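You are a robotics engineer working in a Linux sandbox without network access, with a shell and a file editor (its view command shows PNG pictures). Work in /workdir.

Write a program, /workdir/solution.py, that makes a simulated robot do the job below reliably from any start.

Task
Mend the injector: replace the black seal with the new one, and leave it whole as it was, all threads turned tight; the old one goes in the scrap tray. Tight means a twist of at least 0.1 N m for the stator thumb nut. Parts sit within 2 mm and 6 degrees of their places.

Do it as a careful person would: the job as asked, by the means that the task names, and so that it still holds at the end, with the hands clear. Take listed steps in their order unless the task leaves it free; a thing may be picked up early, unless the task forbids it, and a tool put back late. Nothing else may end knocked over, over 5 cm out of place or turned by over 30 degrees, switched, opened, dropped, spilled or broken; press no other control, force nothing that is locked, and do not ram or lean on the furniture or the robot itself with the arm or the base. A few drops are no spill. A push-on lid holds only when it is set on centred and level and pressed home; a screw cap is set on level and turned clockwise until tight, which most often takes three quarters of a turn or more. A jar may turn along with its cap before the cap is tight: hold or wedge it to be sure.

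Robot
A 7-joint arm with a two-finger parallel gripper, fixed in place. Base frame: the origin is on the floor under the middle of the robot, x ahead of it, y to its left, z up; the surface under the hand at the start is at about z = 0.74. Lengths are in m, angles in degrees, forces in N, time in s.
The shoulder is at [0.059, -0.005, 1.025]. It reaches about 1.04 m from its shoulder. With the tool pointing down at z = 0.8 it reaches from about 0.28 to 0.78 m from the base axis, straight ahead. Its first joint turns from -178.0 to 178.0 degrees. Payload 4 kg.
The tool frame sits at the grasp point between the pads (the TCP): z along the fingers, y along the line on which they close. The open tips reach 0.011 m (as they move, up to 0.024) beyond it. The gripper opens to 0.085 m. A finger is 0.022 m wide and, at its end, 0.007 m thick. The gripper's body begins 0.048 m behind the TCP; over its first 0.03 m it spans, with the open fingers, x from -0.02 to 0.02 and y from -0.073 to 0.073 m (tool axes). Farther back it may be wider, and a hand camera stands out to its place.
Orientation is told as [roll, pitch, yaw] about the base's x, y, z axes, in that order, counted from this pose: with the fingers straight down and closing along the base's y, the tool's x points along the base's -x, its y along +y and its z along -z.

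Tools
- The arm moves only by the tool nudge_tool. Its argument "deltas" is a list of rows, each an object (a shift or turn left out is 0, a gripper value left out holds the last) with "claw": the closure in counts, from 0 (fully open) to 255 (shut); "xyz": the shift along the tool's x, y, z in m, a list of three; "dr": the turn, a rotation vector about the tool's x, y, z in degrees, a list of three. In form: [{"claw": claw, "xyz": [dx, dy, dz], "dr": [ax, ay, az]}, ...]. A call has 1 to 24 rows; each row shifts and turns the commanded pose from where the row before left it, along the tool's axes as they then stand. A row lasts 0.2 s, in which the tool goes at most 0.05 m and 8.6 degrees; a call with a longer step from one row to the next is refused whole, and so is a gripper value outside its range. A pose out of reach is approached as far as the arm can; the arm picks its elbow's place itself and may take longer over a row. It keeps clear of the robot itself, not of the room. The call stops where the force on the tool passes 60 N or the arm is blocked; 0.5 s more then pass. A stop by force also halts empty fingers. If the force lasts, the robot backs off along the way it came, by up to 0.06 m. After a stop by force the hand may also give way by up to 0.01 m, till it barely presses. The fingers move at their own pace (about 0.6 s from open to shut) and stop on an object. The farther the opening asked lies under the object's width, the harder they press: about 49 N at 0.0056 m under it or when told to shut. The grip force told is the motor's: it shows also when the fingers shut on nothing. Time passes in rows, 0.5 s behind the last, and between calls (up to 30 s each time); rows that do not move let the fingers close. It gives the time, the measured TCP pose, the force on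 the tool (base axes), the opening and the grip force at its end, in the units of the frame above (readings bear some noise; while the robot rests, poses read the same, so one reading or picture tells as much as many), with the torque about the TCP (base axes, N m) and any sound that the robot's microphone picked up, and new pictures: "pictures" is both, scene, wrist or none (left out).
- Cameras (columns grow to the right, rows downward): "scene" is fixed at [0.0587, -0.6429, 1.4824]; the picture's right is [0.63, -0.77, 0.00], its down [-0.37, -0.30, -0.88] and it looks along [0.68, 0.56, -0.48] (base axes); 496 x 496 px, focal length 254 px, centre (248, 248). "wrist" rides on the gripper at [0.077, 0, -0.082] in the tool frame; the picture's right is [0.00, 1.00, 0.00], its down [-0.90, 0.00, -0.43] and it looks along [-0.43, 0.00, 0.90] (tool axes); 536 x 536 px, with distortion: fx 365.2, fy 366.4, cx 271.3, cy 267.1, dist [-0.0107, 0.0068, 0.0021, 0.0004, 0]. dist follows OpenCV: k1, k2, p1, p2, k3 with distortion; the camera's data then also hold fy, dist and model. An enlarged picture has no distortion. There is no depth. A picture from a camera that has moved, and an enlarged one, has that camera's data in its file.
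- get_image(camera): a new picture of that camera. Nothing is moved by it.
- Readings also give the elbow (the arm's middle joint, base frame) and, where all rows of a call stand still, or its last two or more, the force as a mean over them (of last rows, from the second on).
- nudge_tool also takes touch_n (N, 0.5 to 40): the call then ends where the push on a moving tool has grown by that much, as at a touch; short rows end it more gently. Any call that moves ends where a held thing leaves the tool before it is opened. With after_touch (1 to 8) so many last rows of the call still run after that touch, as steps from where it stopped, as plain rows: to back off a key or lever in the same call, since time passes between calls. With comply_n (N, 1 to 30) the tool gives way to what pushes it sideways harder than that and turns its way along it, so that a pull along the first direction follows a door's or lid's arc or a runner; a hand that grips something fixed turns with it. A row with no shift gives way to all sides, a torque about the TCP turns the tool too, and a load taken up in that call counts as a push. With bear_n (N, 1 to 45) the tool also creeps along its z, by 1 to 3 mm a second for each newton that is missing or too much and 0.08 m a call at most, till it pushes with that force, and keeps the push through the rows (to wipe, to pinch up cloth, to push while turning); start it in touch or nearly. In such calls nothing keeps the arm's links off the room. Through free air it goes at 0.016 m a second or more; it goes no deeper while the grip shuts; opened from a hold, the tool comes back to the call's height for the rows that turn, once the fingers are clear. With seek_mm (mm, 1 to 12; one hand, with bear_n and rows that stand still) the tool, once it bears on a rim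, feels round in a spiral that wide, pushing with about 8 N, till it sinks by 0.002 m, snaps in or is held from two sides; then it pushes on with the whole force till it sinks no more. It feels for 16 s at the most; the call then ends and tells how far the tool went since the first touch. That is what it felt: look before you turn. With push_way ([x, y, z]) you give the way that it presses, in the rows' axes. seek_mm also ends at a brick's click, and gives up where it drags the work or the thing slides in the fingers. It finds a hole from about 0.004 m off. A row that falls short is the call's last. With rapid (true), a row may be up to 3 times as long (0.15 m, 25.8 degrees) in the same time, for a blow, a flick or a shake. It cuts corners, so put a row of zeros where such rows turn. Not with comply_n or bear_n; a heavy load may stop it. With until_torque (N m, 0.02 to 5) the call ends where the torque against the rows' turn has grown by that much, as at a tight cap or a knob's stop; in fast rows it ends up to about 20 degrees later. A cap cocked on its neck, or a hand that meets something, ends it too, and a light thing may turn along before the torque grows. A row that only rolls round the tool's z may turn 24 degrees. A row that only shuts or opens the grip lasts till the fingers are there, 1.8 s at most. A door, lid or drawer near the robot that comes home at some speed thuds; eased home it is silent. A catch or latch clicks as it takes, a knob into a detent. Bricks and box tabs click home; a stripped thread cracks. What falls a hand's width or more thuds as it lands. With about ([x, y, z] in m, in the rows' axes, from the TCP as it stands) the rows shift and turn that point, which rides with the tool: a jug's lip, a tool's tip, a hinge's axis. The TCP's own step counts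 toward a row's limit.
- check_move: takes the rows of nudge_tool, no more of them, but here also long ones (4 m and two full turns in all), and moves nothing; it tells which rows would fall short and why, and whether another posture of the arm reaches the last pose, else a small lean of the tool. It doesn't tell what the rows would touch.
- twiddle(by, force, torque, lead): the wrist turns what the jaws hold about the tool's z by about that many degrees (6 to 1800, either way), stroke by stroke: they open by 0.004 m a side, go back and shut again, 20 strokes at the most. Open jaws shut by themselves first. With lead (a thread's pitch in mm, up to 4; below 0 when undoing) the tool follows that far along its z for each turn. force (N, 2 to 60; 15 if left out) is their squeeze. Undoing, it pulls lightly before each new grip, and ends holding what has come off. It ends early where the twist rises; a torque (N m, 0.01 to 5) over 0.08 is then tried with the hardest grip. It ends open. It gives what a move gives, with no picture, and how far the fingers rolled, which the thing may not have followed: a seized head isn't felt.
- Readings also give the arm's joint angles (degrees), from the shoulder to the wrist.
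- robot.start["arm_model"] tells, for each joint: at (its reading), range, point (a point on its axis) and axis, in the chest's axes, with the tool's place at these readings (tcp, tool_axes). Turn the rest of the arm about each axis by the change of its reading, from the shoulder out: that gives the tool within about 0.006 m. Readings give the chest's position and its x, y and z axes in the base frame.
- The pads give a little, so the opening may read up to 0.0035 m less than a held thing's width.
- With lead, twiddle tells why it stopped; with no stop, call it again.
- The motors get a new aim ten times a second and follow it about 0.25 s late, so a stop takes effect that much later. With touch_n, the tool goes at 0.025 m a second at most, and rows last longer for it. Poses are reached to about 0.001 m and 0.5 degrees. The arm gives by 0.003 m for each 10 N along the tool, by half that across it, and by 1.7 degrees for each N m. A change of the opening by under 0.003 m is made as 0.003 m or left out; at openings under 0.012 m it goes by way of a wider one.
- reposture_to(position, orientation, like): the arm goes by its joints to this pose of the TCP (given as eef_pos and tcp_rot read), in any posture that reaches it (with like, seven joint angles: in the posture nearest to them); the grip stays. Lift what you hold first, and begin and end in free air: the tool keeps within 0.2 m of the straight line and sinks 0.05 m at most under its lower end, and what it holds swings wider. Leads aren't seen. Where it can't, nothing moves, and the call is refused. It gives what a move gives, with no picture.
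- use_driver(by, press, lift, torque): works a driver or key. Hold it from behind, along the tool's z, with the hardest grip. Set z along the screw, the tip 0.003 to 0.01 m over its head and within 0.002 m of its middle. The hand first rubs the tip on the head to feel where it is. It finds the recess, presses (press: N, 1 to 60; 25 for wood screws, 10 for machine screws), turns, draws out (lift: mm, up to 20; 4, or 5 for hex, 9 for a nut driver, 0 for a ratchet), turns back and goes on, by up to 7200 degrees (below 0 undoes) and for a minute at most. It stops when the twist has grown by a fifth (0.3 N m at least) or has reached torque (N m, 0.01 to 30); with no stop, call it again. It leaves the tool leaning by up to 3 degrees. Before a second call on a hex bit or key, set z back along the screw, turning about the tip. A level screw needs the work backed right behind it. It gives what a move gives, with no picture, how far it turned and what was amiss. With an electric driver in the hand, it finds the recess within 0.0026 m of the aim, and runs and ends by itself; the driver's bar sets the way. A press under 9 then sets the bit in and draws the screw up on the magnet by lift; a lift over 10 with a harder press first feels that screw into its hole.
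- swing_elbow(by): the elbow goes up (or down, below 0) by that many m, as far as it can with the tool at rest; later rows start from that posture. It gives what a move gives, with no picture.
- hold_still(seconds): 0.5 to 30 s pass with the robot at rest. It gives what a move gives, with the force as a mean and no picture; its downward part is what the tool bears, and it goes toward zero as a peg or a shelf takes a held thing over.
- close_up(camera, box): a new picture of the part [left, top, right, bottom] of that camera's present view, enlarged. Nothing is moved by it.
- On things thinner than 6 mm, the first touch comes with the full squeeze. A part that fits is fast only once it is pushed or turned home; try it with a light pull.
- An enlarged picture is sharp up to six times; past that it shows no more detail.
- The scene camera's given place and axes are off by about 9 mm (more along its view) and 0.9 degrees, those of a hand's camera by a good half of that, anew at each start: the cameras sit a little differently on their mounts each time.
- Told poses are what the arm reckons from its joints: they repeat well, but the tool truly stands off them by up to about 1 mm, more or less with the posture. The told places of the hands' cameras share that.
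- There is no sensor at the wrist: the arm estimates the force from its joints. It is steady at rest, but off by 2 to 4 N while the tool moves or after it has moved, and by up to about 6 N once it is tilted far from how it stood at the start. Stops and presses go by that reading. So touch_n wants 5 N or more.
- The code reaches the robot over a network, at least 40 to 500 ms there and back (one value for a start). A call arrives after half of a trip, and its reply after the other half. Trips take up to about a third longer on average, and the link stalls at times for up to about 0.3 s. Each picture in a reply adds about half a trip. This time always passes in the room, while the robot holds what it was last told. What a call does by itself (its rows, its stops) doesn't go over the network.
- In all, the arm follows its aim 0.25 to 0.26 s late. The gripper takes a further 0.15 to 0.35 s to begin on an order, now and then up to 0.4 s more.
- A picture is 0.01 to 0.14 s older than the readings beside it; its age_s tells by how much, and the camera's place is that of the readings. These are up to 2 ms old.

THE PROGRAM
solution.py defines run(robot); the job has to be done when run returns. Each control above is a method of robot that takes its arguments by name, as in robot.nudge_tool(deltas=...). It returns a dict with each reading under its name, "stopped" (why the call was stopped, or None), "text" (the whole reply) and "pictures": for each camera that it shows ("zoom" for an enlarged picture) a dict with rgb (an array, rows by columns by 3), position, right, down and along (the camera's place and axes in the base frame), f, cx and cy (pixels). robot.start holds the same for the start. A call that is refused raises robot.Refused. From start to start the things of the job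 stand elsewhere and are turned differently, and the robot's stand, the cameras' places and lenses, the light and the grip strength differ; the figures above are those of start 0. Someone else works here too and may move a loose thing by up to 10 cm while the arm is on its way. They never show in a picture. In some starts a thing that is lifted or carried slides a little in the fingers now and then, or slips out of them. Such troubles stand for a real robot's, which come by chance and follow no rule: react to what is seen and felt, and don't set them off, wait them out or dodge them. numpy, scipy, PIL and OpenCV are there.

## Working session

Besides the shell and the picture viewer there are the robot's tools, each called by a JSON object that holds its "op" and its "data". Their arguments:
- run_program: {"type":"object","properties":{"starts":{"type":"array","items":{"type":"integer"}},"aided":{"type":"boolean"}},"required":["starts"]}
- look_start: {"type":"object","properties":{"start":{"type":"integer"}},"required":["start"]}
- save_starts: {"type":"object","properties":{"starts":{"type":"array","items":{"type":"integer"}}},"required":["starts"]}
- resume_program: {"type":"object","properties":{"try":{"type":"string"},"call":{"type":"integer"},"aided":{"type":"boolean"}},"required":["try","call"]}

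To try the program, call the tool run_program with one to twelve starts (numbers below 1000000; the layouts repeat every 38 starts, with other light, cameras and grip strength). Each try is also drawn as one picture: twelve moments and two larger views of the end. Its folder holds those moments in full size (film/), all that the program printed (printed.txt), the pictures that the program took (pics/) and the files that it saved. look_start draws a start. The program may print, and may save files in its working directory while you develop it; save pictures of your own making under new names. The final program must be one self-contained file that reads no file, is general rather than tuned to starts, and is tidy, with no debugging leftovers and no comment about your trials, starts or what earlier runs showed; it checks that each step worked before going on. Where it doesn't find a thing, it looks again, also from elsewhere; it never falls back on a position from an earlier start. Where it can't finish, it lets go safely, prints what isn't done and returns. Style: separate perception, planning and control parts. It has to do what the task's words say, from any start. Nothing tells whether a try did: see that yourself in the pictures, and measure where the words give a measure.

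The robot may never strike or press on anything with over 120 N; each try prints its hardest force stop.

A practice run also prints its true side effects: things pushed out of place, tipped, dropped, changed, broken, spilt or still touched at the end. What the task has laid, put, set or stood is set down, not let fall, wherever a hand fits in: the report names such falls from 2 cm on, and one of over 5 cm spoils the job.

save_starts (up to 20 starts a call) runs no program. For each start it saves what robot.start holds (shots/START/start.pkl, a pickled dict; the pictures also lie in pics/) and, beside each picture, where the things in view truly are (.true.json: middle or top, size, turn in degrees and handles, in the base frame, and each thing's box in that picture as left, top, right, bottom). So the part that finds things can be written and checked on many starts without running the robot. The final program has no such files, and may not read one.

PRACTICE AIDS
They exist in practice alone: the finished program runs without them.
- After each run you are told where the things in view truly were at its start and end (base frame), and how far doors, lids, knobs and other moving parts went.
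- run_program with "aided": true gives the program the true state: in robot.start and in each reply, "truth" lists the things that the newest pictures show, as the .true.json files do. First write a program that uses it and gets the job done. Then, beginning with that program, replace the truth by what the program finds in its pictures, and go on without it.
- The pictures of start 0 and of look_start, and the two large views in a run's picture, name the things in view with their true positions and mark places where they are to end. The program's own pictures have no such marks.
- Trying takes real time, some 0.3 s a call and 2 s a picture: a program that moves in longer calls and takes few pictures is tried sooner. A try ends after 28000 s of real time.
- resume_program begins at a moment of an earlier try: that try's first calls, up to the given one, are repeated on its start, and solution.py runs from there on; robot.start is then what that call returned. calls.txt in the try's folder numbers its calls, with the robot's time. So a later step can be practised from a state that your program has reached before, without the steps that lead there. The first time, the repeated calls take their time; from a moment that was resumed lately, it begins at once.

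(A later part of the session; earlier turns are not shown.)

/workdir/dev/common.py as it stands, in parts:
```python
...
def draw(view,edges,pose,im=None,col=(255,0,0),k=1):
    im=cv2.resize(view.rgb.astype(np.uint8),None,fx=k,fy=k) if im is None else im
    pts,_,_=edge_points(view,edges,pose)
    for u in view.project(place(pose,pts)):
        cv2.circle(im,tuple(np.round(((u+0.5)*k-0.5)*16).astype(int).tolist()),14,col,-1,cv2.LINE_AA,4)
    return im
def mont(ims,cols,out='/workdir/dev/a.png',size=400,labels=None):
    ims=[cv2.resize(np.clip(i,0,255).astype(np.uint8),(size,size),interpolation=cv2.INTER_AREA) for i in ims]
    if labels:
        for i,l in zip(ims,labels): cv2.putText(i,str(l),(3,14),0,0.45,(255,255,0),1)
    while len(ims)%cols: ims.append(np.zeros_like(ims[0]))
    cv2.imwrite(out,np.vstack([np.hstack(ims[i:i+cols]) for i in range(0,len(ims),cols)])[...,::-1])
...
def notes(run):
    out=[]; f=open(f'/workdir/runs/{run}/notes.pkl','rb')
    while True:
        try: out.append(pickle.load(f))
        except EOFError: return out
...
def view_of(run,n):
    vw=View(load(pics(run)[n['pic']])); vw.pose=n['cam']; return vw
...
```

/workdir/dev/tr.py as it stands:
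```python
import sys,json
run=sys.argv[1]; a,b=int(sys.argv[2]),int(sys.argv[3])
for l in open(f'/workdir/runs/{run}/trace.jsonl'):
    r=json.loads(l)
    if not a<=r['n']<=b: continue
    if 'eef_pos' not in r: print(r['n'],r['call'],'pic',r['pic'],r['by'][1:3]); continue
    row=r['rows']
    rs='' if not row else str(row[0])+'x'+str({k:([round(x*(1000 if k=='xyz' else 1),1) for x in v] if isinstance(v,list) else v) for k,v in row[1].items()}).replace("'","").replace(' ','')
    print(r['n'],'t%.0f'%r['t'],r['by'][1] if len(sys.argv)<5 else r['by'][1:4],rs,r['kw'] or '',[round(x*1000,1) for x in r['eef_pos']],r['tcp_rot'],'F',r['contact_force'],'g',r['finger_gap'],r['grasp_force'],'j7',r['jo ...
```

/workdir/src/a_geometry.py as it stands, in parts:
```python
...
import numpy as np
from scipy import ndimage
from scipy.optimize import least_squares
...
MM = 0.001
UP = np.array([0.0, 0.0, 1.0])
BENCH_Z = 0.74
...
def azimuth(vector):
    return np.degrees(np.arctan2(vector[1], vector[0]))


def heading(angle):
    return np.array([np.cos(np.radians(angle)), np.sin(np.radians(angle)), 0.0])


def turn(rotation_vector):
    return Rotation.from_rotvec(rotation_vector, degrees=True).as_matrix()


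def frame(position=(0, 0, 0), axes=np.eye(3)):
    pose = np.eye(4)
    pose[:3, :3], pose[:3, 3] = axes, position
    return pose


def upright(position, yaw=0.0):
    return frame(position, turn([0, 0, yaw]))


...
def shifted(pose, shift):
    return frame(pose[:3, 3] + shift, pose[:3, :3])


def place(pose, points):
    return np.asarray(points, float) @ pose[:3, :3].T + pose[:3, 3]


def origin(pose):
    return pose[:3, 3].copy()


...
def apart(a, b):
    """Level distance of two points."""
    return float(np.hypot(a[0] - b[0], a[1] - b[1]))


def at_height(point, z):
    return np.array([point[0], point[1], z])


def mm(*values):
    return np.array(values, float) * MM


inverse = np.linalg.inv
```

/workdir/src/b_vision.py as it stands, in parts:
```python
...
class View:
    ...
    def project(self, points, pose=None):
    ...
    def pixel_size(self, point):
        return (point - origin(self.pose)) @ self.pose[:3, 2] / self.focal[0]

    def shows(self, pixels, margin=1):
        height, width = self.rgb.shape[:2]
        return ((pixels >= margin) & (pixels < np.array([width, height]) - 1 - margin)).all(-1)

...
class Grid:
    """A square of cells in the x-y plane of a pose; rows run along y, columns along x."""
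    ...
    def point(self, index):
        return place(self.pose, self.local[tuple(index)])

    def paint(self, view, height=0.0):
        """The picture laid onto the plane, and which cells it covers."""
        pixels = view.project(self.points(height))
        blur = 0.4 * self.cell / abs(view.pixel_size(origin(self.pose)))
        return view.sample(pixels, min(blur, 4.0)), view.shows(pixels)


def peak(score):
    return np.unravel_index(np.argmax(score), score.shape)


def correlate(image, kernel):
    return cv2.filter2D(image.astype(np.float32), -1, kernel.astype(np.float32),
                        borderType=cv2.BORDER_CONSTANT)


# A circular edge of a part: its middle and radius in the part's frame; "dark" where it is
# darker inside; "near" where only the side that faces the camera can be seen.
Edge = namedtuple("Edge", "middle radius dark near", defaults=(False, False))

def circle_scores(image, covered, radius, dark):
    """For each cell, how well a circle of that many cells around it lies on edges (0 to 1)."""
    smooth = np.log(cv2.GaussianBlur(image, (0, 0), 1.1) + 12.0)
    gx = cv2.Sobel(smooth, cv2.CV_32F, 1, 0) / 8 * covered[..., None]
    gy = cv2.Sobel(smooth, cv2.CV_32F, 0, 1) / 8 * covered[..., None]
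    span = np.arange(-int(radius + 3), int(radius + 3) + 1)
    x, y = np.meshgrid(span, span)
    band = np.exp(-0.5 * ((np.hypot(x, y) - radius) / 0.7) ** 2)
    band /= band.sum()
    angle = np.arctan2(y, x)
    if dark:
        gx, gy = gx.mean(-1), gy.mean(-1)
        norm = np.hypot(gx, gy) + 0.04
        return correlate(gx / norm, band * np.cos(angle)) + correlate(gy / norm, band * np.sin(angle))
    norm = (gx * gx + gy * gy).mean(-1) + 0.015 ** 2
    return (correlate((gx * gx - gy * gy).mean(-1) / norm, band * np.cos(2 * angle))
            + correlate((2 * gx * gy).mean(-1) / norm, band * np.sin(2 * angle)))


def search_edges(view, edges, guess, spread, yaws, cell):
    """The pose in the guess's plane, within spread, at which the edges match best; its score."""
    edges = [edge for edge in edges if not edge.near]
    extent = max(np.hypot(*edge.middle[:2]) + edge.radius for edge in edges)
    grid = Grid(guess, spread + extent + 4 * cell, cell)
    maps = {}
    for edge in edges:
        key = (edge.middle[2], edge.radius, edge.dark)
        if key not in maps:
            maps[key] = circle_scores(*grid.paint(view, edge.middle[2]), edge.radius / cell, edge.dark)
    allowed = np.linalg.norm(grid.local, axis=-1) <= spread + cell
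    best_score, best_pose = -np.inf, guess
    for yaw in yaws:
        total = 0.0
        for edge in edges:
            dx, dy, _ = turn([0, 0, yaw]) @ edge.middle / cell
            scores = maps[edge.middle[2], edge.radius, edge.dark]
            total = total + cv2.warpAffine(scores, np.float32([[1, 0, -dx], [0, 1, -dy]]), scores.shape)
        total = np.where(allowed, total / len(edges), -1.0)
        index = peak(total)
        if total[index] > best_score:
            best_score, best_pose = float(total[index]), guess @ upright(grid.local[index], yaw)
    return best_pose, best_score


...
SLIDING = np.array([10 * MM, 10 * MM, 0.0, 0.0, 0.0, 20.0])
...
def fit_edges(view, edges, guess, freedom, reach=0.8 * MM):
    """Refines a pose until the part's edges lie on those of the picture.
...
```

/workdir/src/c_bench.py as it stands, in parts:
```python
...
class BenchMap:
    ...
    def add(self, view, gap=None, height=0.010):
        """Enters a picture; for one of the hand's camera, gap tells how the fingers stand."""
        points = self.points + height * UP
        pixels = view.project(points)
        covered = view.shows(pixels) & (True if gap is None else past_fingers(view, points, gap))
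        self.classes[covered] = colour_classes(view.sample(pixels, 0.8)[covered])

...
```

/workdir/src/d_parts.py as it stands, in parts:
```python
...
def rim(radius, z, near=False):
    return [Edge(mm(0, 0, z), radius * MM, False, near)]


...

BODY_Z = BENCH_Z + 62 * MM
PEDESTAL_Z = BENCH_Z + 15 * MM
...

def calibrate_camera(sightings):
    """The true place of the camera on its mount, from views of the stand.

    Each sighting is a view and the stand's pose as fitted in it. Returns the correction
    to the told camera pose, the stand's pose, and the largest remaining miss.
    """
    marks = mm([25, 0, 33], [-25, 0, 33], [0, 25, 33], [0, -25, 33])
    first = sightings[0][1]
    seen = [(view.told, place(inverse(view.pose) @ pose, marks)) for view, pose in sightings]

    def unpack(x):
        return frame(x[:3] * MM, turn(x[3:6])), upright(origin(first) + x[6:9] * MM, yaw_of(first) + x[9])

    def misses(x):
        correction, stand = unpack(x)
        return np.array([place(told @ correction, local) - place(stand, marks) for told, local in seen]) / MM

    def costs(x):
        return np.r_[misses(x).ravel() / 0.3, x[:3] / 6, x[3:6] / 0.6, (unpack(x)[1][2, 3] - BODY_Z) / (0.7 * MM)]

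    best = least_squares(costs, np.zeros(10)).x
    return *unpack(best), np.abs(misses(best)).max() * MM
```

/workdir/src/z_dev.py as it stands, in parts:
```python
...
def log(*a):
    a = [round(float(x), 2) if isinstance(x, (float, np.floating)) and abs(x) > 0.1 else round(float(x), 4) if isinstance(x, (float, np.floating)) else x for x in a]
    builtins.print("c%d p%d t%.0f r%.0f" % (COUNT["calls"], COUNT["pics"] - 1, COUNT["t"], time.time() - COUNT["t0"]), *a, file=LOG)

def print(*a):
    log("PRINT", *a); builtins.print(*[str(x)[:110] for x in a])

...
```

```bash
cd /workdir && grep -h "PRINT\|RAISED" runs/013_start{47,48,63}/log.txt | cut -c1-150; python3 dev/tr.py 013_start60 16 66 | cut -c1-220
```

```text
c45 p8 t158 r334    unscrew ['thumb nut'] RAISED Trouble('the thumb nut sticks')
c45 p8 t158 r334 PRINT Trouble: the thumb nut sticks
c112 p15 t339 r689    set_down ['thumb nut'] RAISED Slipped('a part slipped from the fingers')
c112 p15 t339 r689 PRINT Trouble: a part slipped from the fingers
c380 p58 t820 r1501    pick_up ['thumb nut'] RAISED Trouble('the thumb nut is not where it was')
c380 p58 t820 r1501 PRINT Trouble: the thumb nut is not where it was
c454 p67 t1025 r1935 PRINT The injector is mended.
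c211 p36 t513 r980    pick_up ['stator ring'] RAISED Trouble('the stator ring is not where it was')
c211 p36 t513 r980 PRINT Trouble: the stator ring is not where it was
c230 p41 t550 r1025    pick_up ['stator ring'] RAISED Slipped('a part slipped from the fingers')
c230 p41 t550 r1025 PRINT Trouble: a part slipped from the fingers
c302 p55 t658 r1188    pick_up ['thumb nut'] RAISED Trouble('the thumb nut is not where it was')
c302 p55 t658 r1188 PRINT Trouble: the thumb nut is not where it was
c405 p66 t1056 r1974 PRINT The injector is mended.
c106 p15 t313 r672    set_down ['thumb nut'] RAISED Trouble('the thumb nut found no footing')
c106 p15 t313 r672 PRINT Trouble: the thumb nut found no footing
c419 p117 t810 r1637    find ['thumb nut'] RAISED Trouble('the thumb nut is not to be seen')
c419 p117 t810 r1637 PRINT Trouble: the thumb nut is not to be seen
c490 p181 t882 r1814    find ['thumb nut'] RAISED Trouble('the thumb nut is not to be seen')
c490 p181 t882 r1814 PRINT Trouble: the thumb nut is not to be seen
c561 p245 t952 r2001    find ['thumb nut'] RAISED Trouble('the thumb nut is not to be seen')
c561 p245 t952 r2001 PRINT Trouble: the thumb nut is not to be seen
c632 p309 t1024 r2180    find ['thumb nut'] RAISED Trouble('the thumb nut is not to be seen')
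c632 p309 t1024 r2180 PRINT Trouble: the thumb nut is not to be seen
c703 p373 t1094 r2343    find ['thumb nut'] RAISED Trouble('the thumb nut is not to be seen')
c703 p373 t1094 r2343 PRINT Trouble: the thumb nut is not to be seen
c706 p373 t1115 r2348 PRINT Not done: screw on a thumb nut; try the first thumb nut again
16 t38 move 2x{xyz:[25.4,-9.8,0.0],dr:[0.0,-0.0,-0.0],claw:180}  [584.8, 398.2, 891.7] [-0.2, -0.2, -142.7] F [1.6, -0.2, -0.2] g 0.0256 0.1 j7 -1.2  
17 t39 move 1x{xyz:[0.0,0.0,7.4],dr:[0.0,-0.0,-0.0]} {'touch_n': 12} [584.6, 398.1, 884.2] [-0.2, -0.1, -142.7] F [1.5, 1.5, 1.0] g 0.0256 0.1 j7 -1.3  
18 t40 move 1x{xyz:[0.5,-0.4,-0.7],dr:[0.0,-0.0,-0.0]}  [584.2, 399.5, 885.0] [-0.2, -0.1, -142.7] F [1.2, 0.8, 1.1] g 0.0256 0.0 j7 -1.3  
19 t41 move 1x{xyz:[0.2,0.5,-0.3],dr:[0.0,0.0,-0.0]}  [585.1, 398.3, 884.9] [-0.2, -0.1, -142.7] F [2.9, 0.8, 0.8] g 0.0256 0.1 j7 -1.2  
20 t42 move 1x{xyz:[0.2,-0.4,-0.3],dr:[0.0,0.0,-0.0]}  [584.6, 399.5, 885.4] [-0.2, -0.1, -142.7] F [3.2, -0.1, 0.6] g 0.0256 0.0 j7 -1.3  
21 t42 move 1x{xyz:[-0.0,0.3,-0.0],dr:[0.0,0.0,-0.0]}  [584.7, 399.4, 885.2] [-0.2, -0.1, -142.7] F [3.1, -0.3, 0.6] g 0.0256 0.1 j7 -1.3  
22 t44 move 6x{xyz:[-0.1,0.0,3.6],dr:[0.0,0.0,-0.0]} {'touch_n': 9} [584.7, 398.2, 863.2] [-0.2, -0.1, -142.7] F [-1.8, -0.4, -0.6] g 0.0256 0.0 j7 -1.3  
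23 t45 move 1x{xyz:[0.7,-0.6,-2.2],dr:[-0.0,0.0,0.0]}  [585.1, 399.9, 866.2] [-0.2, -0.1, -142.7] F [-2.5, -0.7, 0.0] g 0.0256 0.0 j7 -1.4  
24 t46 move 1x{xyz:[-0.4,0.3,0.5],dr:[-0.0,0.0,0.0]}  [585.2, 399.8, 866.1] [-0.2, -0.1, -142.7] F [-2.5, -0.6, 0.1] g 0.0256 0.1 j7 -1.4  
25 t47 move 1x{xyz:[-0.4,0.2,0.4],dr:[-0.0,0.0,-0.0]}  [584.6, 398.6, 865.1] [-0.2, -0.1, -142.7] F [-2.2, -0.3, 0.1] g 0.0256 0.0 j7 -1.3  
26 t48 move 1x{xyz:[0.3,-0.1,-0.2],dr:[0.0,-0.0,-0.0]}  [584.5, 398.6, 865.0] [-0.2, -0.1, -142.7] F [-2.1, -0.3, 0.1] g 0.0256 0.1 j7 -1.3  
27 t49 move 1x{xyz:[0.4,-0.1,-0.3],dr:[-0.0,0.0,-0.0]}  [584.9, 399.3, 865.5] [-0.2, -0.2, -142.7] F [-1.1, -0.3, -0.7] g 0.0256 0.1 j7 -1.3  
28 t53 regrip_nut 9x{claw:180}  [584.7, 399.1, 865.0] [0.1, -0.3, 67.4] F [0.0, -0.9, -0.1] g 0.016 39.7 j7 -130.1  
29 t59 height_change 14x{xyz:[0.0,0.0,-4.0]}  [584.6, 399.2, 865.9] [0.1, 0.3, 7.6] F [-3.1, -0.9, -10.0] g 0.0156 40.1 j7 129.8  
30 t60 height_change 1x{xyz:[0.0,0.0,3.3]}  [584.7, 399.2, 865.9] [0.1, 0.3, 7.6] F [-3.5, -1.2, -0.6] g 0.0156 39.8 j7 129.9  
31 t67 regrip_nut 15x{claw:180}  [584.9, 399.1, 866.4] [0.0, -0.2, 67.5] F [-0.2, 0.1, 0.5] g 0.0168 39.6 j7 -127.9  
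32 t73 height_change 14x{xyz:[0.0,0.0,-4.0]}  [585.1, 399.3, 867.2] [0.0, 0.0, 7.4] F [-1.2, 0.6, -7.3] g 0.0168 39.7 j7 130.1  
33 t74 height_change 1x{xyz:[0.0,0.0,3.3]}  [585.1, 399.3, 867.2] [0.0, 0.0, 7.2] F [-1.5, -0.8, 1.0] g 0.0168 39.9 j7 130.0  
34 t80 regrip_nut 15x{claw:180}  [585.0, 399.5, 866.8] [0.2, -0.3, 67.2] F [-1.2, -1.5, 1.5] g 0.0168 39.4 j7 -130.3  
35 t86 height_change 14x{xyz:[0.0,0.0,-4.0]}  [585.1, 399.3, 867.5] [0.0, 0.0, 7.5] F [-1.8, 0.3, -10.0] g 0.0168 39.8 j7 130.3  
36 t87 height_change 1x{xyz:[0.0,0.0,3.3]}  [585.1, 399.3, 867.5] [0.0, 0.0, 7.3] F [-2.1, -0.1, -0.4] g 0.0168 40.0 j7 130.1  
37 t94 regrip_nut 15x{claw:180}  [584.8, 399.1, 867.2] [0.1, -0.2, 67.2] F [-1.5, -0.6, 0.0] g 0.0156 40.3 j7 -129.7  
38 t100 height_change 14x{xyz:[0.0,0.0,-4.0]}  [584.7, 399.1, 868.0] [0.0, 0.2, 7.4] F [-3.2, -1.7, -9.8] g 0.0156 39.7 j7 128.4  
39 t100 height_change 1x{xyz:[0.0,0.0,3.3]}  [584.7, 399.1, 868.0] [0.0, 0.2, 7.4] F [-1.0, -1.3, 0.2] g 0.0156 40.4 j7 128.4  
40 t107 regrip_nut 15x{claw:180}  [585.0, 399.5, 868.4] [0.1, -0.1, 67.1] F [1.2, -1.2, 0.7] g 0.0168 39.7 j7 -130.0  
41 t113 height_change 14x{xyz:[0.0,0.0,-4.0]}  [585.3, 399.3, 869.0] [0.2, -0.1, 7.4] F [-2.8, 1.8, -7.8] g 0.0168 39.4 j7 128.8  
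42 t114 height_change 1x{xyz:[0.0,0.0,3.3]}  [585.3, 399.3, 869.0] [0.2, -0.1, 7.3] F [-3.2, 1.0, 1.0] g 0.0168 39.7 j7 128.9  
43 t121 regrip_nut 15x{claw:180}  [585.1, 399.6, 868.6] [0.2, -0.3, 67.1] F [0.5, 1.9, -1.7] g 0.0168 39.6 j7 -131.3  
44 t126 height_change 14x{xyz:[0.0,0.0,-4.0]}  [585.3, 399.3, 869.4] [0.0, 0.1, 7.5] F [-2.2, 0.7, -10.3] g 0.0168 39.5 j7 131.8  
45 t127 height_change 1x{xyz:[0.0,0.0,3.3]}  [585.3, 399.4, 869.4] [0.0, 0.1, 7.4] F [-2.2, -0.6, -0.2] g 0.0168 39.8 j7 131.7  
46 t134 regrip_nut 15x{claw:180}  [584.8, 399.3, 869.9] [0.0, -0.2, 67.4] F [-2.9, 0.8, 0.7] g 0.0156 39.9 j7 -128.3  
47 t140 height_change 14x{xyz:[0.0,0.0,-4.0]}  [584.8, 399.2, 870.7] [0.0, -0.1, 7.5] F [-1.4, 0.9, -7.5] g 0.0156 39.8 j7 129.6  
48 t141 height_change 1x{xyz:[0.0,0.0,3.3]}  [584.8, 399.2, 870.7] [0.0, -0.1, 7.3] F [-1.4, 0.0, 1.2] g 0.0156 40.2 j7 129.5  
49 t148 regrip_nut 15x{claw:180}  [584.8, 399.4, 870.2] [0.2, 0.0, 67.2] F [-1.1, -0.3, -0.3] g 0.0168 39.3 j7 -128.7  
50 t153 height_change 14x{xyz:[0.0,0.0,-4.0]}  [585.7, 399.6, 875.4] [0.2, 0.1, 7.2] F [0.2, 0.2, -0.8] g 0.0168 40.1 j7 130.6  
51 t154 height_change 1x{xyz:[0.0,0.0,3.3]}  [585.1, 399.2, 870.4] [0.1, 0.2, 7.1] F [-0.5, 1.1, -2.0] g 0.0168 40.1 j7 130.2  
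52 t156 move 3x{xyz:[0.0,0.0,-3.3],dr:[-0.0,-0.0,0.0]} {'touch_n': 15} [585.6, 399.5, 881.5] [0.2, 0.1, 7.0] F [-0.2, 0.1, 0.6] g 0.0168 39.9 j7 130.6  
53 t157 move 1x{xyz:[0.0,0.0,-14.8],dr:[0.0,-0.0,0.0]}  [585.0, 399.1, 895.5] [0.1, 0.2, 7.1] F [1.8, 0.3, -0.3] g 0.0168 40.0 j7 131.4  
54 close_up pic 9 ['see_held', 'draw_up']
55 t161 move 14x{xyz:[9.0,-11.1,-0.1],dr:[-0.0,0.0,7.6]}  [466.3, 242.3, 897.0] [-0.1, 0.2, -99.1] F [-0.2, -0.4, -0.1] g 0.0152 40.1 j7 27.5  
56 get_image pic 10 ['map_bench', 'ground_is']
57 t162 move 3x{xyz:[19.7,0.9,0.0],dr:[-0.1,0.0,0.0]}  [475.9, 302.5, 897.2] [0.1, 0.2, -99.0] F [0.7, 0.4, 1.3] g 0.0152 39.6 j7 23.6  
58 t167 move 5x{xyz:[-0.0,-0.1,19.8],dr:[0.0,0.0,0.0]} {'touch_n': 12} [475.4, 302.7, 798.3] [0.1, 0.3, -99.0] F [0.7, 0.6, 0.3] g 0.0152 40.1 j7 19.5  
59 close_up pic 11 ['see_held', 'set_down']
60 t168 move 1x{xyz:[0.0,0.0,0.0],dr:[-0.0,-0.0,0.0]}  [475.5, 302.6, 798.8] [0.1, 0.3, -99.0] F [0.6, 0.6, 0.4] g 0.0152 40.0 j7 19.5  
61 t170 move 2x{xyz:[-0.0,-0.0,10.0],dr:[-0.0,0.0,0.0]} {'touch_n': 12} [475.0, 302.4, 778.4] [0.1, 0.3, -99.0] F [2.5, 1.6, 0.9] g 0.0152 40.5 j7 18.7  
62 t172 move 6x{xyz:[-0.0,-0.0,3.7],dr:[-0.0,0.0,0.0]} {'touch_n': 6} [474.9, 302.8, 764.5] [0.1, 0.3, -99.0] F [0.0, -1.3, 1.2] g 0.0152 39.5 j7 18.1 stopped in row 6: the force on the tool changed by as much as was ask
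63 t173 grip 1x{claw:162}  [474.9, 302.7, 764.5] [0.1, 0.3, -99.0] F [0.5, -1.2, 0.8] g 0.0312 0.2 j7 18.1  
64 t174 move 4x{xyz:[0.0,0.0,-3.7],dr:[0.0,0.0,0.0]}  [475.0, 302.6, 779.6] [0.1, 0.3, -99.1] F [0.2, -1.3, -0.6] g 0.0312 0.0 j7 18.8  
65 t176 move 6x{xyz:[0.0,0.1,-18.9],dr:[-0.0,0.0,0.0]}  [475.6, 302.0, 892.7] [0.1, 0.4, -99.0] F [0.7, -0.2, -0.4] g 0.0312 0.1 j7 24.3  
66 t178 move 6x{xyz:[10.7,11.7,0.1],dr:[0.0,-0.0,7.9],claw:180}  [555.0, 354.8, 891.9] [-0.4, -0.2, -146.2] F [-0.8, -0.2, 0.5] g 0.0252 0.2 j7 -12.2  
```

```bash
cd /workdir && cat > dev/t8.py <<'EOF'
exec(open('/workdir/dev/common.py').read())
run='013_start63'; P=np.array([0.666,0.21,0.7485]); ims=[];lab=[]
for n in notes(run):
    if not 54<=n['pic']<=120: continue
    vw=view_of(run,n); u=vw.project(P)
    if vw.shows(u,50):
        g=Grid(upright(P,0),0.02,0.1*MM); im,_=g.paint(vw); ims.append(im); lab.append('%d %.2f'%(n['pic'],vw.pixel_size(P)/MM))
print(lab)
for n in notes(run):
    if n['pic'] in (16,17,15): ims.append(view_of(run,n).rgb); lab.append(n['pic'])
mont(ims[:5]+ims[-3:],4,size=380,labels=lab[:5]+lab[-3:])
EOF
python3 dev/t8.py; grep -n "p1[3-7] " runs/013_start63/log.txt | cut -c1-170
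```

```text
['54 0.20', '56 0.23', '77 0.23', '98 0.23', '118 0.20', '120 0.23']
54:c97 p13 t298 r641       see_held call ok 0.62 [1.   0.35 0.9 ] d [-0.23 -0.02 -1.05] yaw 0.0 tilt 0.6
55:c97 p13 t298 r641    see_held thumb nut True held [ 0.73 -0.03 30.46] lean 1.7
56:c97 p13 t298 r641    unscrew thumb nut  held [ 0.73 -0.03 30.46] lean 1.7 undone 2400.0
57:c99 p14 t302 r650    ground_is True
58:c102 p15 t308 r664       see_held call NONE 0.31 [0.5  0.22 0.02] d [-5.37 -0.71  1.  ] yaw -0.0 tilt 3.7
59:c102 p15 t308 r664    see_held thumb nut False held [ 0.73 -0.03 30.46] lean 1.7
60:c106 p15 t313 r672    set_down ['thumb nut'] RAISED Trouble('the thumb nut found no footing')
61:c106 p15 t313 r672 PRINT Trouble: the thumb nut found no footing
62:c108 p15 t320 r683    recover 
63:c108 p15 t320 r683 === step 2 take off the thumb nut
64:c110 p16 t322 r687    ground_is True
65:c113 p17 t328 r700       see_held call NONE 0.31 [0.4  0.27 0.14] d [-4.74 -1.44  0.53] yaw 0.0 tilt 4.1
66:c113 p17 t328 r700    see_held thumb nut False held [ 0.73 -0.03 30.46] lean 1.7
67:c119 p17 t336 r715    set_down thumb nut  [663.93 203.51 740.  ]
68:c119 p17 t336 r715 === step 3 take off the stator head
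```

View /workdir/dev/a.png

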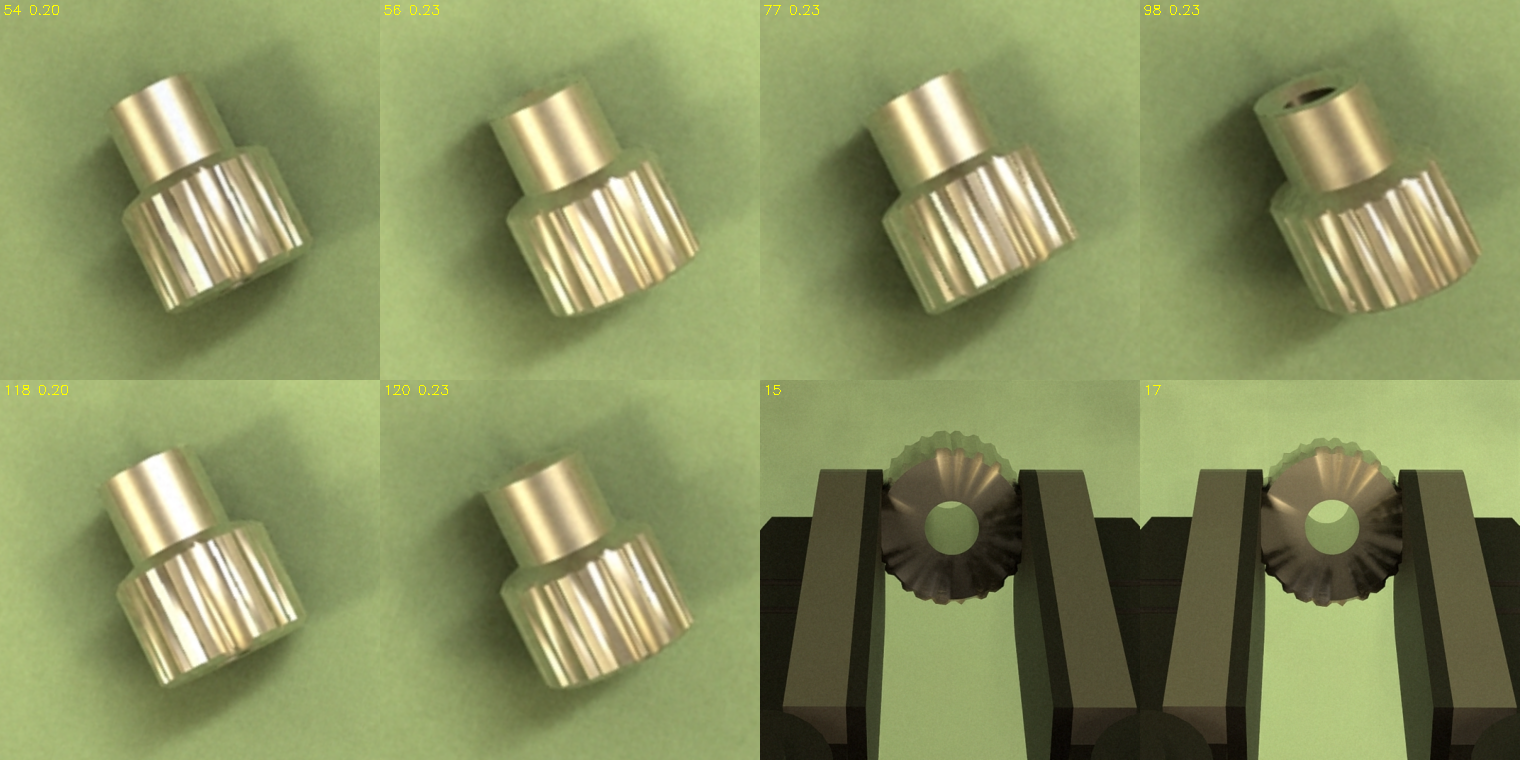

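```bash
cd /workdir && cat > dev/t9.py <<'EOF'
exec(open('/workdir/dev/common.py').read())
import time
# stud fit variants
for run in ['013_start47','013_start48','013_start60','013_start63']:
    ns=[n for n in notes(run) if n['by'][0]=='locate_stand' and n['ok']]
    ref=ns[0]['pose']; print('##',run)
    for n in ns:
        edges=[Edge(*e) for e in n['edges']]; st=edges[-2:]
        if all(e.radius>2*MM for e in st): continue
        vw=view_of(run,n); out='%3d n%d comp %s'%(n['pic'],len(edges),np.round([(place(inverse(ref)@n['pose'],e.middle)-e.middle)[:2]/MM for e in st],1).ravel())
        for var in (0,1):
            res=[];sup=[]
            for e in st:
                es=[e._replace(middle=np.zeros(3))]
                if e.radius<2*MM and var: es+= [Edge(mm(0,0,-1),2.5*MM)]
                g=n['pose']@frame(e.middle)
                p,sc=search_edges(vw,es,g,1.5*MM,[0],0.1*MM)
                f=fit_edges(vw,es,p,SLIDING*[1,1,1,1,1,0],0.3*MM)
                res+=list((place(inverse(ref),origin(f.pose))-e.middle)[:2]/MM); sup+=[sc,f.support.mean()]
            out+=' | %s %s'%(np.round(res,1),np.round(sup,1))
        print(out)
EOF
python3 dev/t9.py
```

```text
## 013_start47
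 13 n8 comp [ 0.1 -0.2  0.1  0. ] | [ 0.1 -0.2  0.1  0. ] [0.9 1.  1.  1. ] | [ 0.1 -0.2  0.1  0. ] [0.6 0.8 1.  1. ]
 21 n8 comp [-0.1 -0.1 -0.1 -0.1] | [-0.2 -0.3 -0.1 -0.1] [0.6 0.7 0.9 1. ] | [-0.3 -0.3 -0.1 -0.1] [0.5 0.7 0.7 0.8]
 25 n4 comp [0.1 0.2 0.1 0.1] | [-0.2 -0.1  0.1  0.1] [0.6 0.7 0.9 1. ] | [-0.2 -0.1  0.1  0.1] [0.6 0.7 0.8 0.9]
 29 n7 comp [ 0.  -0.1  0.   0. ] | [-0.1 -0.1  0.   0. ] [0.6 0.8 0.6 0.8] | [-0.1 -0.1  0.   0. ] [0.7 0.8 0.6 0.8]
 37 n8 comp [-0.2 -0.1 -0.2  0.1] | [-0.3  0.  -0.1  0.2] [0.6 0.7 0.9 1. ] | [-0.3  0.  -0.2  0.2] [0.6 0.7 0.8 0.9]
 43 n7 comp [-0.1 -0.1 -0.1  0.1] | [-0.1 -0.1 -0.   0.1] [0.8 1.  0.9 1. ] | [-0.1 -0.1 -0.   0.1] [0.8 0.8 0.8 0.9]
 49 n4 comp [-0.2  1.  -0.2  0.3] | [-0.5  0.1 -0.3  0.3] [0.9 1.  0.9 1. ] | [-0.5  0.1 -0.3  0.3] [0.8 0.9 0.7 0.9]
 55 n8 comp [0.2 0.5 0.2 0.4] | [-0.2 -0.1 -0.   0. ] [0.7 0.8 1.  1. ] | [-0.2 -0.1 -0.   0. ] [0.6 0.7 0.8 0.9]
 65 n8 comp [0.1 0.4 0.1 0.4] | [-0.3 -0.2 -0.1  0. ] [1. 1. 1. 1.] | [-0.3 -0.2 -0.1  0. ] [1.  1.  0.8 0.9]
## 013_start48
 12 n8 comp [-0.  -0.1 -0.  -0.1] | [ 0.  -0.1 -0.1 -0. ] [0.8 0.9 1.  1. ] | [ 0.  -0.1 -0.1 -0. ] [0.6 0.8 1.  1. ]
 16 n8 comp [ 0.3  0.   0.3 -0. ] | [ 0.2  0.   0.1 -0. ] [0.6 0.7 1.  1. ] | [ 0.2  0.   0.1 -0. ] [0.5 0.6 0.8 0.8]
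 20 n4 comp [ 0.4 -0.3  0.4 -0.5] | [ 0.3 -0.5  0.3 -0.5] [0.6 0.5 1.  1. ] | [ 0.2 -0.5  0.3 -0.5] [0.6 0.6 0.8 0.8]
 24 n7 comp [ 0.2 -0.1  0.2 -0.1] | [ 0.1 -0.1  0.1 -0.1] [0.8 0.9 0.9 1. ] | [ 0.1 -0.1  0.1 -0.1] [0.7 0.8 0.9 0.9]
 32 n8 comp [ 0.  -0.6  0.  -0.5] | [ 0.  -0.6 -0.  -0.5] [0.9 1.  0.9 1. ] | [ 0.  -0.6 -0.  -0.5] [0.8 0.8 0.7 0.8]
 45 n7 comp [ 0.3 -1.   0.3 -0.1] | [ 0.3 -0.1  0.3 -0. ] [0.5 0.4 1.  1. ] | [ 0.2 -0.1  0.3 -0. ] [0.5 0.5 0.8 0.9]
 51 n4 comp [ 0.5 -0.1  0.5 -0.3] | [ 0.3 -0.3  0.3 -0.3] [0.6 0.6 1.  1. ] | [ 0.3 -0.3  0.3 -0.3] [0.6 0.7 0.8 0.8]
 59 n8 comp [ 0.7  0.   0.7 -0.8] | [ 0.2 -0.4  0.2 -0.4] [0.8 0.9 1.  1. ] | [ 0.2 -0.4  0.2 -0.4] [0.7 0.8 0.7 0.8]
 64 n8 comp [ 0.5  0.4  0.5 -0.5] | [ 0.  -0.   0.  -0.1] [1. 1. 1. 1.] | [ 0.  -0.  -0.  -0.1] [1.  1.  0.7 0.8]
## 013_start60
 12 n8 comp [-0.1 -0.1 -0.1 -0.1] | [-0.1 -0.1 -0.2 -0.1] [0.8 0.9 1.  1. ] | [-0.  -0.1 -0.2 -0.1] [0.6 0.8 1.  1. ]
 16 n8 comp [-0.3 -0.1 -0.3 -0.1] | [-0.3 -0.2 -0.3 -0.2] [0.8 0.9 1.  1. ] | [-0.3 -0.2 -0.3 -0.1] [0.6 0.7 0.8 0.8]
 20 n4 comp [-0.3 -0.1 -0.3  0.3] | [-0.2 -0.  -0.2 -0. ] [0.8 1.  1.  1. ] | [-0.2 -0.  -0.2  0. ] [0.7 0.8 0.7 0.8]
 24 n7 comp [-0.2  0.1 -0.2  0.2] | [-0.2  0.1 -0.2  0.1] [0.8 0.8 0.7 0.7] | [-0.2  0.1 -0.3  0.1] [0.7 0.8 0.6 0.7]
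 32 n8 comp [-0.   0.  -0.   0.1] | [ 0.  -0.  -0.1 -0. ] [0.6 0.8 0.7 0.7] | [ 0.  -0.  -0.1 -0. ] [0.6 0.7 0.6 0.7]
 38 n7 comp [ 0.1 -0.   0.1  0. ] | [ 0.2 -0.   0.2 -0. ] [0.8 0.9 1.  1. ] | [ 0.2 -0.   0.2 -0. ] [0.7 0.8 0.8 0.8]
 44 n4 comp [0.5 0.1 0.5 0.9] | [0.1 0.1 0.1 0.1] [0.8 1.  1.  1. ] | [0.1 0.1 0.1 0.1] [0.7 0.8 0.7 0.8]
 50 n8 comp [ 0.1 -0.4  0.1  1. ] | [-0.2  0.3 -0.3  0.3] [0.6 0.6 0.9 1. ] | [-0.2  0.3 -0.3  0.3] [0.5 0.6 0.7 0.8]
 55 n8 comp [ 0.2 -0.5  0.2  0.8] | [0.  0.  0.  0.1] [1. 1. 1. 1.] | [ 0.   0.  -0.   0.1] [1.  1.  0.7 0.9]
## 013_start63
 12 n8 comp [ 0.1 -0.3  0.1 -0.3] | [ 0.  -0.3  0.  -0.3] [0.7 0.8 1.  1. ] | [ 0.  -0.3  0.  -0.3] [0.5 0.6 1.  1. ]
 18 n8 comp [0.2 0.5 0.2 0.4] | [0.1 0.  0.1 0. ] [0.6 0.9 0.6 0.8] | [0.1 0.  0.1 0. ] [0.5 0.8 0.5 0.7]
 22 n4 comp [ 0.2 -0.3  0.2  0.6] | [ 0.1 -0.3  0.2 -0.3] [0.6 0.8 0.5 0.7] | [ 0.1 -0.3  0.2 -0.3] [0.6 0.7 0.5 0.7]
 26 n7 comp [ 0.1 -0.2  0.1 -0.2] | [ 0.1 -0.2  0.1 -0.2] [0.7 0.9 0.8 1. ] | [ 0.1 -0.2  0.1 -0.2] [0.7 0.8 0.8 0.9]
 34 n8 comp [ 0.  -0.3  0.  -0.3] | [-0.1 -0.2 -0.  -0.3] [0.5 0.8 0.7 0.9] | [-0.1 -0.2  0.  -0.3] [0.6 0.8 0.8 0.9]
 40 n7 comp [ 0.7 -0.3  0.7 -0.3] | [ 0.2 -0.2  0.3 -0.2] [0.9 1.  0.6 0.7] | [ 0.2 -0.2  0.3 -0.2] [0.7 0.8 0.6 0.7]
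 46 n4 comp [ 0.7 -0.4  0.7  0.2] | [ 0.  -0.2  0.1 -0.2] [0.9 1.  0.6 0.7] | [ 0.  -0.2  0.1 -0.2] [0.8 0.8 0.6 0.7]
 52 n8 comp [ 0.4 -0.2  0.4  0.7] | [-0.1  0.2 -0.1  1. ] [0.5 0.6 0.4 0.4] | [-0.1  0.2 -0.2  0.3] [0.5 0.6 0.4 0.6]
```

```bash
cd /workdir && python3 - <<'EOF'
import re
p='src/b_vision.py'; s=open(p).read()
old=s[s.index('def circle_scores'):s.index('def search_edges')]
new='''def gradients(image, covered):
    smooth = np.log(cv2.GaussianBlur(image, (0, 0), 1.1) + 12.0)
    return [cv2.Sobel(smooth, cv2.CV_32F, *way) / 8 * covered[..., None] for way in ((1, 0), (0, 1))]


def edge_directions(gx, gy):
    """Cosine and sine of twice the angle across the picture's edges, fading where there are none."""
    norm = (gx * gx + gy * gy).mean(-1) + 0.015 ** 2
    return (gx * gx - gy * gy).mean(-1) / norm, (2 * gx * gy).mean(-1) / norm


def circle_scores(image, covered, radius, dark):
    """For each cell, how well a circle of that many cells around it lies on edges (0 to 1)."""
    gx, gy = gradients(image, covered)
    span = np.arange(-int(radius + 3), int(radius + 3) + 1)
    x, y = np.meshgrid(span, span)
    band = np.exp(-0.5 * ((np.hypot(x, y) - radius) / 0.7) ** 2)
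    band /= band.sum()
    angle = np.arctan2(y, x)
    if dark:
        gx, gy = gx.mean(-1), gy.mean(-1)
        norm = np.hypot(gx, gy) + 0.04
        return correlate(gx / norm, band * np.cos(angle)) + correlate(gy / norm, band * np.sin(angle))
    cosine, sine = edge_directions(gx, gy)
    return correlate(cosine, band * np.cos(2 * angle)) + correlate(sine, band * np.sin(2 * angle))


def stroke_scores(view, grid, directions, points, tangents):
    """For each cell, how well short lines near the grid's middle lie on edges when moved there."""
    eye = place(inverse(grid.pose), origin(view.pose))

    def flatten(local):
        return (eye + (local - eye) * eye[2] / (eye[2] - local[:, 2:]))[:, :2] / grid.cell

    cells = flatten(points)
    angle = np.arctan2(*(flatten(points + 1e-4 * tangents) - cells).T[::-1]) + np.pi / 2
    half = int(np.abs(cells).max()) + 2
    columns, rows = (np.round(cells).astype(int) + half).T
    total = 0.0
    for direction, wave in zip(directions, (np.cos, np.sin)):
        kernel = np.zeros((2 * half + 1, 2 * half + 1))
        np.add.at(kernel, (rows, columns), wave(2 * angle) / len(points))
        total = total + correlate(direction, kernel)
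    return total


'''
s=s.replace(old,new); open(p,'w').write(s)

p='src/d_parts.py'; s=open(p).read()
s=s.replace('''def calibrate_camera(sightings):''','''def locate_lying_nut(view, point, spread):
    """The pose of a nut on its side, with the knurl's middle near a point, or None.

    It shows from above by the arcs at the ends of neck and knurl, and by stripes along its axis.
    """
    grid = Grid(upright(point), spread + 20 * MM, 0.3 * MM)
    directions = edge_directions(*gradients(*grid.paint(view)))
    ways = np.array([heading(angle) for angle in np.linspace(135, 225, 25)])
    arcs = np.vstack([radius * MM * ways + z * MM * UP for radius, z in ((5.5, 0), (5.5, 10), (8.5, 10.5), (8.5, 21.5))])
    stripes = np.vstack([(5.5 if z < 10 else 8.5) * MM * ways + z * MM * UP for z in np.r_[2:9, 12:21]])
    across, along = np.tile(np.cross(UP, ways), (4, 1)), np.tile(UP, (len(stripes), 1))
    allowed = np.linalg.norm(grid.local, axis=-1) <= spread
    best_score, best_pose = LYING_SCORE, None
    for yaw in range(0, 360, 6):
        pose = frame(axes=turn([0, 0, yaw]) @ turn([0, 90, 0])) @ frame(-KNURL)
        score = allowed * np.minimum(*[
            stroke_scores(view, grid, directions, place(pose, points), tangents @ pose[:3, :3].T)
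            for points, tangents in ((arcs, across), (stripes, along))])
        index = peak(score)
        if score[index] > best_score:
            best_score, best_pose = score[index], shifted(pose, grid.point(index))
    return best_pose, best_score


def calibrate_camera(sightings):''')
s=s.replace('''BODY_Z = BENCH_Z + 62 * MM''','''KNURL = mm(0, 0, 16)
LYING_SCORE = 0.0

BODY_Z = BENCH_Z + 62 * MM''')
open(p,'w').write(s)
EOF
cat > dev/t10.py <<'EOF'
exec(open('/workdir/dev/common.py').read())
import time
run='013_start63'; P=np.array([0.666,0.21,0.7485]); ims=[];lab=[];neg=[]
for n in notes(run):
    if not 48<=n['pic']<=118 or n['by'][0] not in('see_at','see_loose'): continue
    vw=view_of(run,n); g=at_height(origin(n['guess']),0.7485); t=time.time()
    pose,sc=locate_lying_nut(vw,g,0.04)
    if apart(g,P)<0.04:
        print(n['pic'],round(sc,2),(place(pose,mm(0,0,11))-P)/MM,azimuth(pose[:3,2]),round(time.time()-t,1))
        ims.append(draw(vw,rim(5.5,0)+rim(5.5,10)+rim(8.5,10.5)+rim(8.5,21.5),pose,k=2)); u=(vw.project(P)*2).astype(int); ims[-1]=ims[-1][max(0,u[1]-200):u[1]+200,max(0,u[0]-200):u[0]+200]
    else: neg.append(round(float(sc),2))
print(sorted(neg)[::-1]); mont(ims,4,size=380)
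EOF
python3 dev/t10.py
```

```text
Still running in the background as job /tmp/bash_jobs.1000/6bc62ce8667e (pid 3581).
```

View /workdir/dev/a.png

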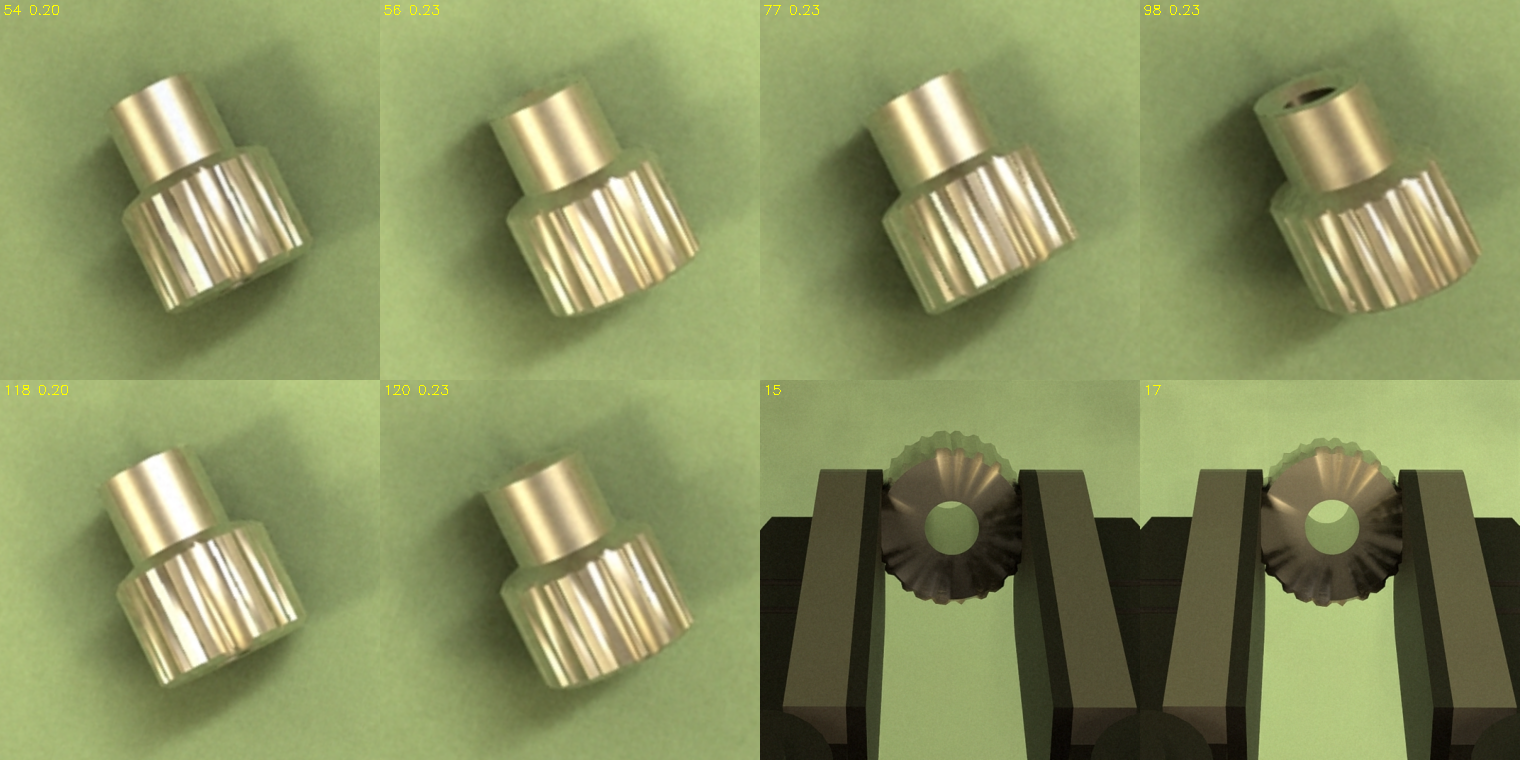

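```bash
cd /workdir && cat /tmp/bash_jobs.1000/6bc62ce8667e/stdout /tmp/bash_jobs.1000/6bc62ce8667e/stderr; kill -- -$(cat /tmp/bash_jobs.1000/6bc62ce8667e/pid); top -bn1 | head -12; cat > dev/t11.py <<'EOF'
exec(open('/workdir/dev/common.py').read())
import time,cProfile,pstats
run='013_start63'; P=np.array([0.666,0.21,0.7485])
n=[n for n in notes(run) if n['pic']==54][0]
vw=view_of(run,n); g=at_height(origin(n['guess']),0.7485)
cProfile.run('print(locate_lying_nut(vw,g,0.04))','/tmp/p'); pstats.Stats('/tmp/p').sort_stats('tottime').print_stats(4)
EOF
timeout 100 python3 dev/t11.py | tail -20
```

```text
top - 20:29:21 up  3:31,  0 users,  load average: 1.02, 0.91, 0.57
Tasks: 82 total, 1 running, 79 sleep, 0 d-sleep, 0 stopped, 2 zombie
%Cpu(s):  0.0 us,  2.3 sy,  0.0 ni, 95.5 id,  2.3 wa,  0.0 hi,  0.0 si,  0.0 st 
MiB Mem :   3984.7 total,   3777.8 free,    254.5 used,    152.5 buff/cache     
MiB Swap:      0.0 total,      0.0 free,      0.0 used.   3730.3 avail Mem 

  PID USER      PR  NI    VIRT    RES    SHR S  %CPU  %MEM     TIME+ COMMAND
    1 root      10 -10   62308  11608   9304 S   0.0   0.3   0:26.50 process_a+
    2 root      20   0       0      0      0 S   0.0   0.0   0:00.01 kthreadd
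    3 root      20   0       0      0      0 S   0.0   0.0   0:00.00 pool_work+
    4 root       0 -20       0      0      0 I   0.0   0.0   0:00.00 kworker/R+
    5 root       0 -20       0      0      0 I   0.0   0.0   0:00.00 kworker/R+
(array([[ 0.   , -0.914,  0.407,  0.664],
       [ 0.   ,  0.407,  0.914,  0.199],
       [-1.   ,  0.   ,  0.   ,  0.749],
       [ 0.   ,  0.   ,  0.   ,  1.   ]]), np.float32(0.6455436))
Fri Dec 25 20:29:32 2026    /tmp/p

         8504 function calls (8484 primitive calls) in 9.620 seconds

   Ordered by: internal time
   List reduced from 182 to 4 due to restriction <4>

   ncalls  tottime  percall  cumtime  percall filename:lineno(function)
      240    9.208    0.038    9.208    0.038 {filter2D}
      120    0.097    0.001    9.420    0.079 src:212(stroke_scores)
      724    0.052    0.000    0.052    0.000 {method 'astype' of 'numpy.ndarray' objects}
        1    0.042    0.042    9.617    9.617 src:552(locate_lying_nut)
```

```bash
cd /workdir && python3 - <<'EOF'
p='src/b_vision.py'; s=open(p).read()
old=s[s.index('def correlate'):s.index('# A circular edge')]
s=s.replace(old,'''def correlate(image, kernel):
    """Slides a kernel over an image; complex values count as directions."""
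    kind = np.complex64 if np.iscomplexobj(image) else np.float32
    return signal.fftconvolve(image.astype(kind), kernel[::-1, ::-1].conj().astype(kind), "same").real


''')
old=s[s.index('def gradients'):s.index('def search_edges')]
new='''def gradients(image, covered):
    """The slope of each colour, as complex numbers."""
    smooth = np.log(cv2.GaussianBlur(image, (0, 0), 1.1) + 12.0)
    return (cv2.Sobel(smooth, cv2.CV_32F, 1, 0) + 1j * cv2.Sobel(smooth, cv2.CV_32F, 0, 1)) / 8 * covered[..., None]


def edge_directions(slopes):
    """Twice the angle across the picture's edges, fading where there are none."""
    return (slopes ** 2).mean(-1) / ((np.abs(slopes) ** 2).mean(-1) + 0.015 ** 2)


def circle_scores(slopes, radius, dark):
    """For each cell, how well a circle of that many cells around it lies on edges (0 to 1)."""
    span = np.arange(-int(radius + 3), int(radius + 3) + 1)
    x, y = np.meshgrid(span, span)
    band = np.exp(-0.5 * ((np.hypot(x, y) - radius) / 0.7) ** 2)
    outward = np.exp(1j * np.arctan2(y, x))
    if dark:
        grey = slopes.mean(-1)
        return correlate(grey / (np.abs(grey) + 0.04), band * outward / band.sum())
    return correlate(edge_directions(slopes), band * outward ** 2 / band.sum())


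def stroke_scores(view, grid, directions, points, tangents):
    """For each cell, how well short lines near the grid's middle lie on edges when moved there."""
    eye = place(inverse(grid.pose), origin(view.pose))

    def flatten(local):
        return (eye + (local - eye) * eye[2] / (eye[2] - local[:, 2:])) @ [1, 1j, 0] / grid.cell

    cells = flatten(points)
    across = np.exp(1j * np.angle(1j * (flatten(points + 1e-4 * tangents) - cells)))
    half = int(np.abs(cells).max()) + 1
    kernel = np.zeros((2 * half + 1, 2 * half + 1), complex)
    np.add.at(kernel, tuple(np.round([cells.imag, cells.real]).astype(int) + half), across ** 2 / len(points))
    return correlate(directions, kernel)


'''
s=s.replace(old,new)
s=s.replace("maps[key] = circle_scores(*grid.paint(view, edge.middle[2]), edge.radius / cell, edge.dark)","maps[key] = circle_scores(gradients(*grid.paint(view, edge.middle[2])), edge.radius / cell, edge.dark)")
open(p,'w').write(s)
p='src/a_geometry.py'; s=open(p).read(); s=s.replace("from scipy import ndimage","from scipy import ndimage, signal"); open(p,'w').write(s)
p='src/d_parts.py'; s=open(p).read(); s=s.replace("edge_directions(*gradients(*grid.paint(view)))","edge_directions(gradients(*grid.paint(view)))").replace("spread + 20 * MM, 0.3 * MM","spread + 20 * MM, 0.35 * MM"); open(p,'w').write(s)
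EOF
timeout 100 python3 dev/t11.py | tail -16|cut -c1-120; timeout 400 python3 dev/t10.py
```

```text
       [-1.   ,  0.   ,  0.   ,  0.749],
       [ 0.   ,  0.   ,  0.   ,  1.   ]]), np.float32(0.6332371))
Fri Dec 25 20:30:02 2026    /tmp/p

         32517 function calls (32489 primitive calls) in 2.803 seconds

   Ordered by: internal time
   List reduced from 236 to 4 due to restriction <4>

   ncalls  tottime  percall  cumtime  percall filename:lineno(function)
      360    1.785    0.005    1.785    0.005 {built-in method scipy.fft._pocketfft.pypocketfft.c2c}
        1    0.096    0.096    2.801    2.801 src:545(locate_lying_nut)


54 0.63 [ 2.201 -0.561  0.   ] 66.0 2.4
56 0.62 [-0.161  0.259  0.   ] 66.0 2.3
77 0.7 [-2.914  1.841  0.   ] 59.99999999999999 1.9
98 0.59 [ 1.3   -0.351  0.   ] 66.0 2.6
118 0.67 [ 2.551 -1.611  0.   ] 66.0 1.9
[0.29, 0.28, 0.27, 0.26, 0.26, 0.26, 0.25, 0.25, 0.24, 0.24, 0.24, 0.23, 0.22, 0.22, 0.22, 0.22, 0.22, 0.21, 0.21, 0.21, 0.2, 0.2, 0.2, 0.2, 0.2, 0.2, 0.19, 0.19, 0.19, 0.19, 0.19, 0.19, 0.19, 0.19, 0.18, 0.18, 0.18, 0.18, 0.17, 0.17, 0.17, 0.17, 0.16, 0.15, 0.15, 0.15, 0.15, 0.15, 0.15, 0.14, 0.13, 0.13, 0.12, 0.1, 0.1, 0.0, 0.0, 0.0, 0.0]
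```

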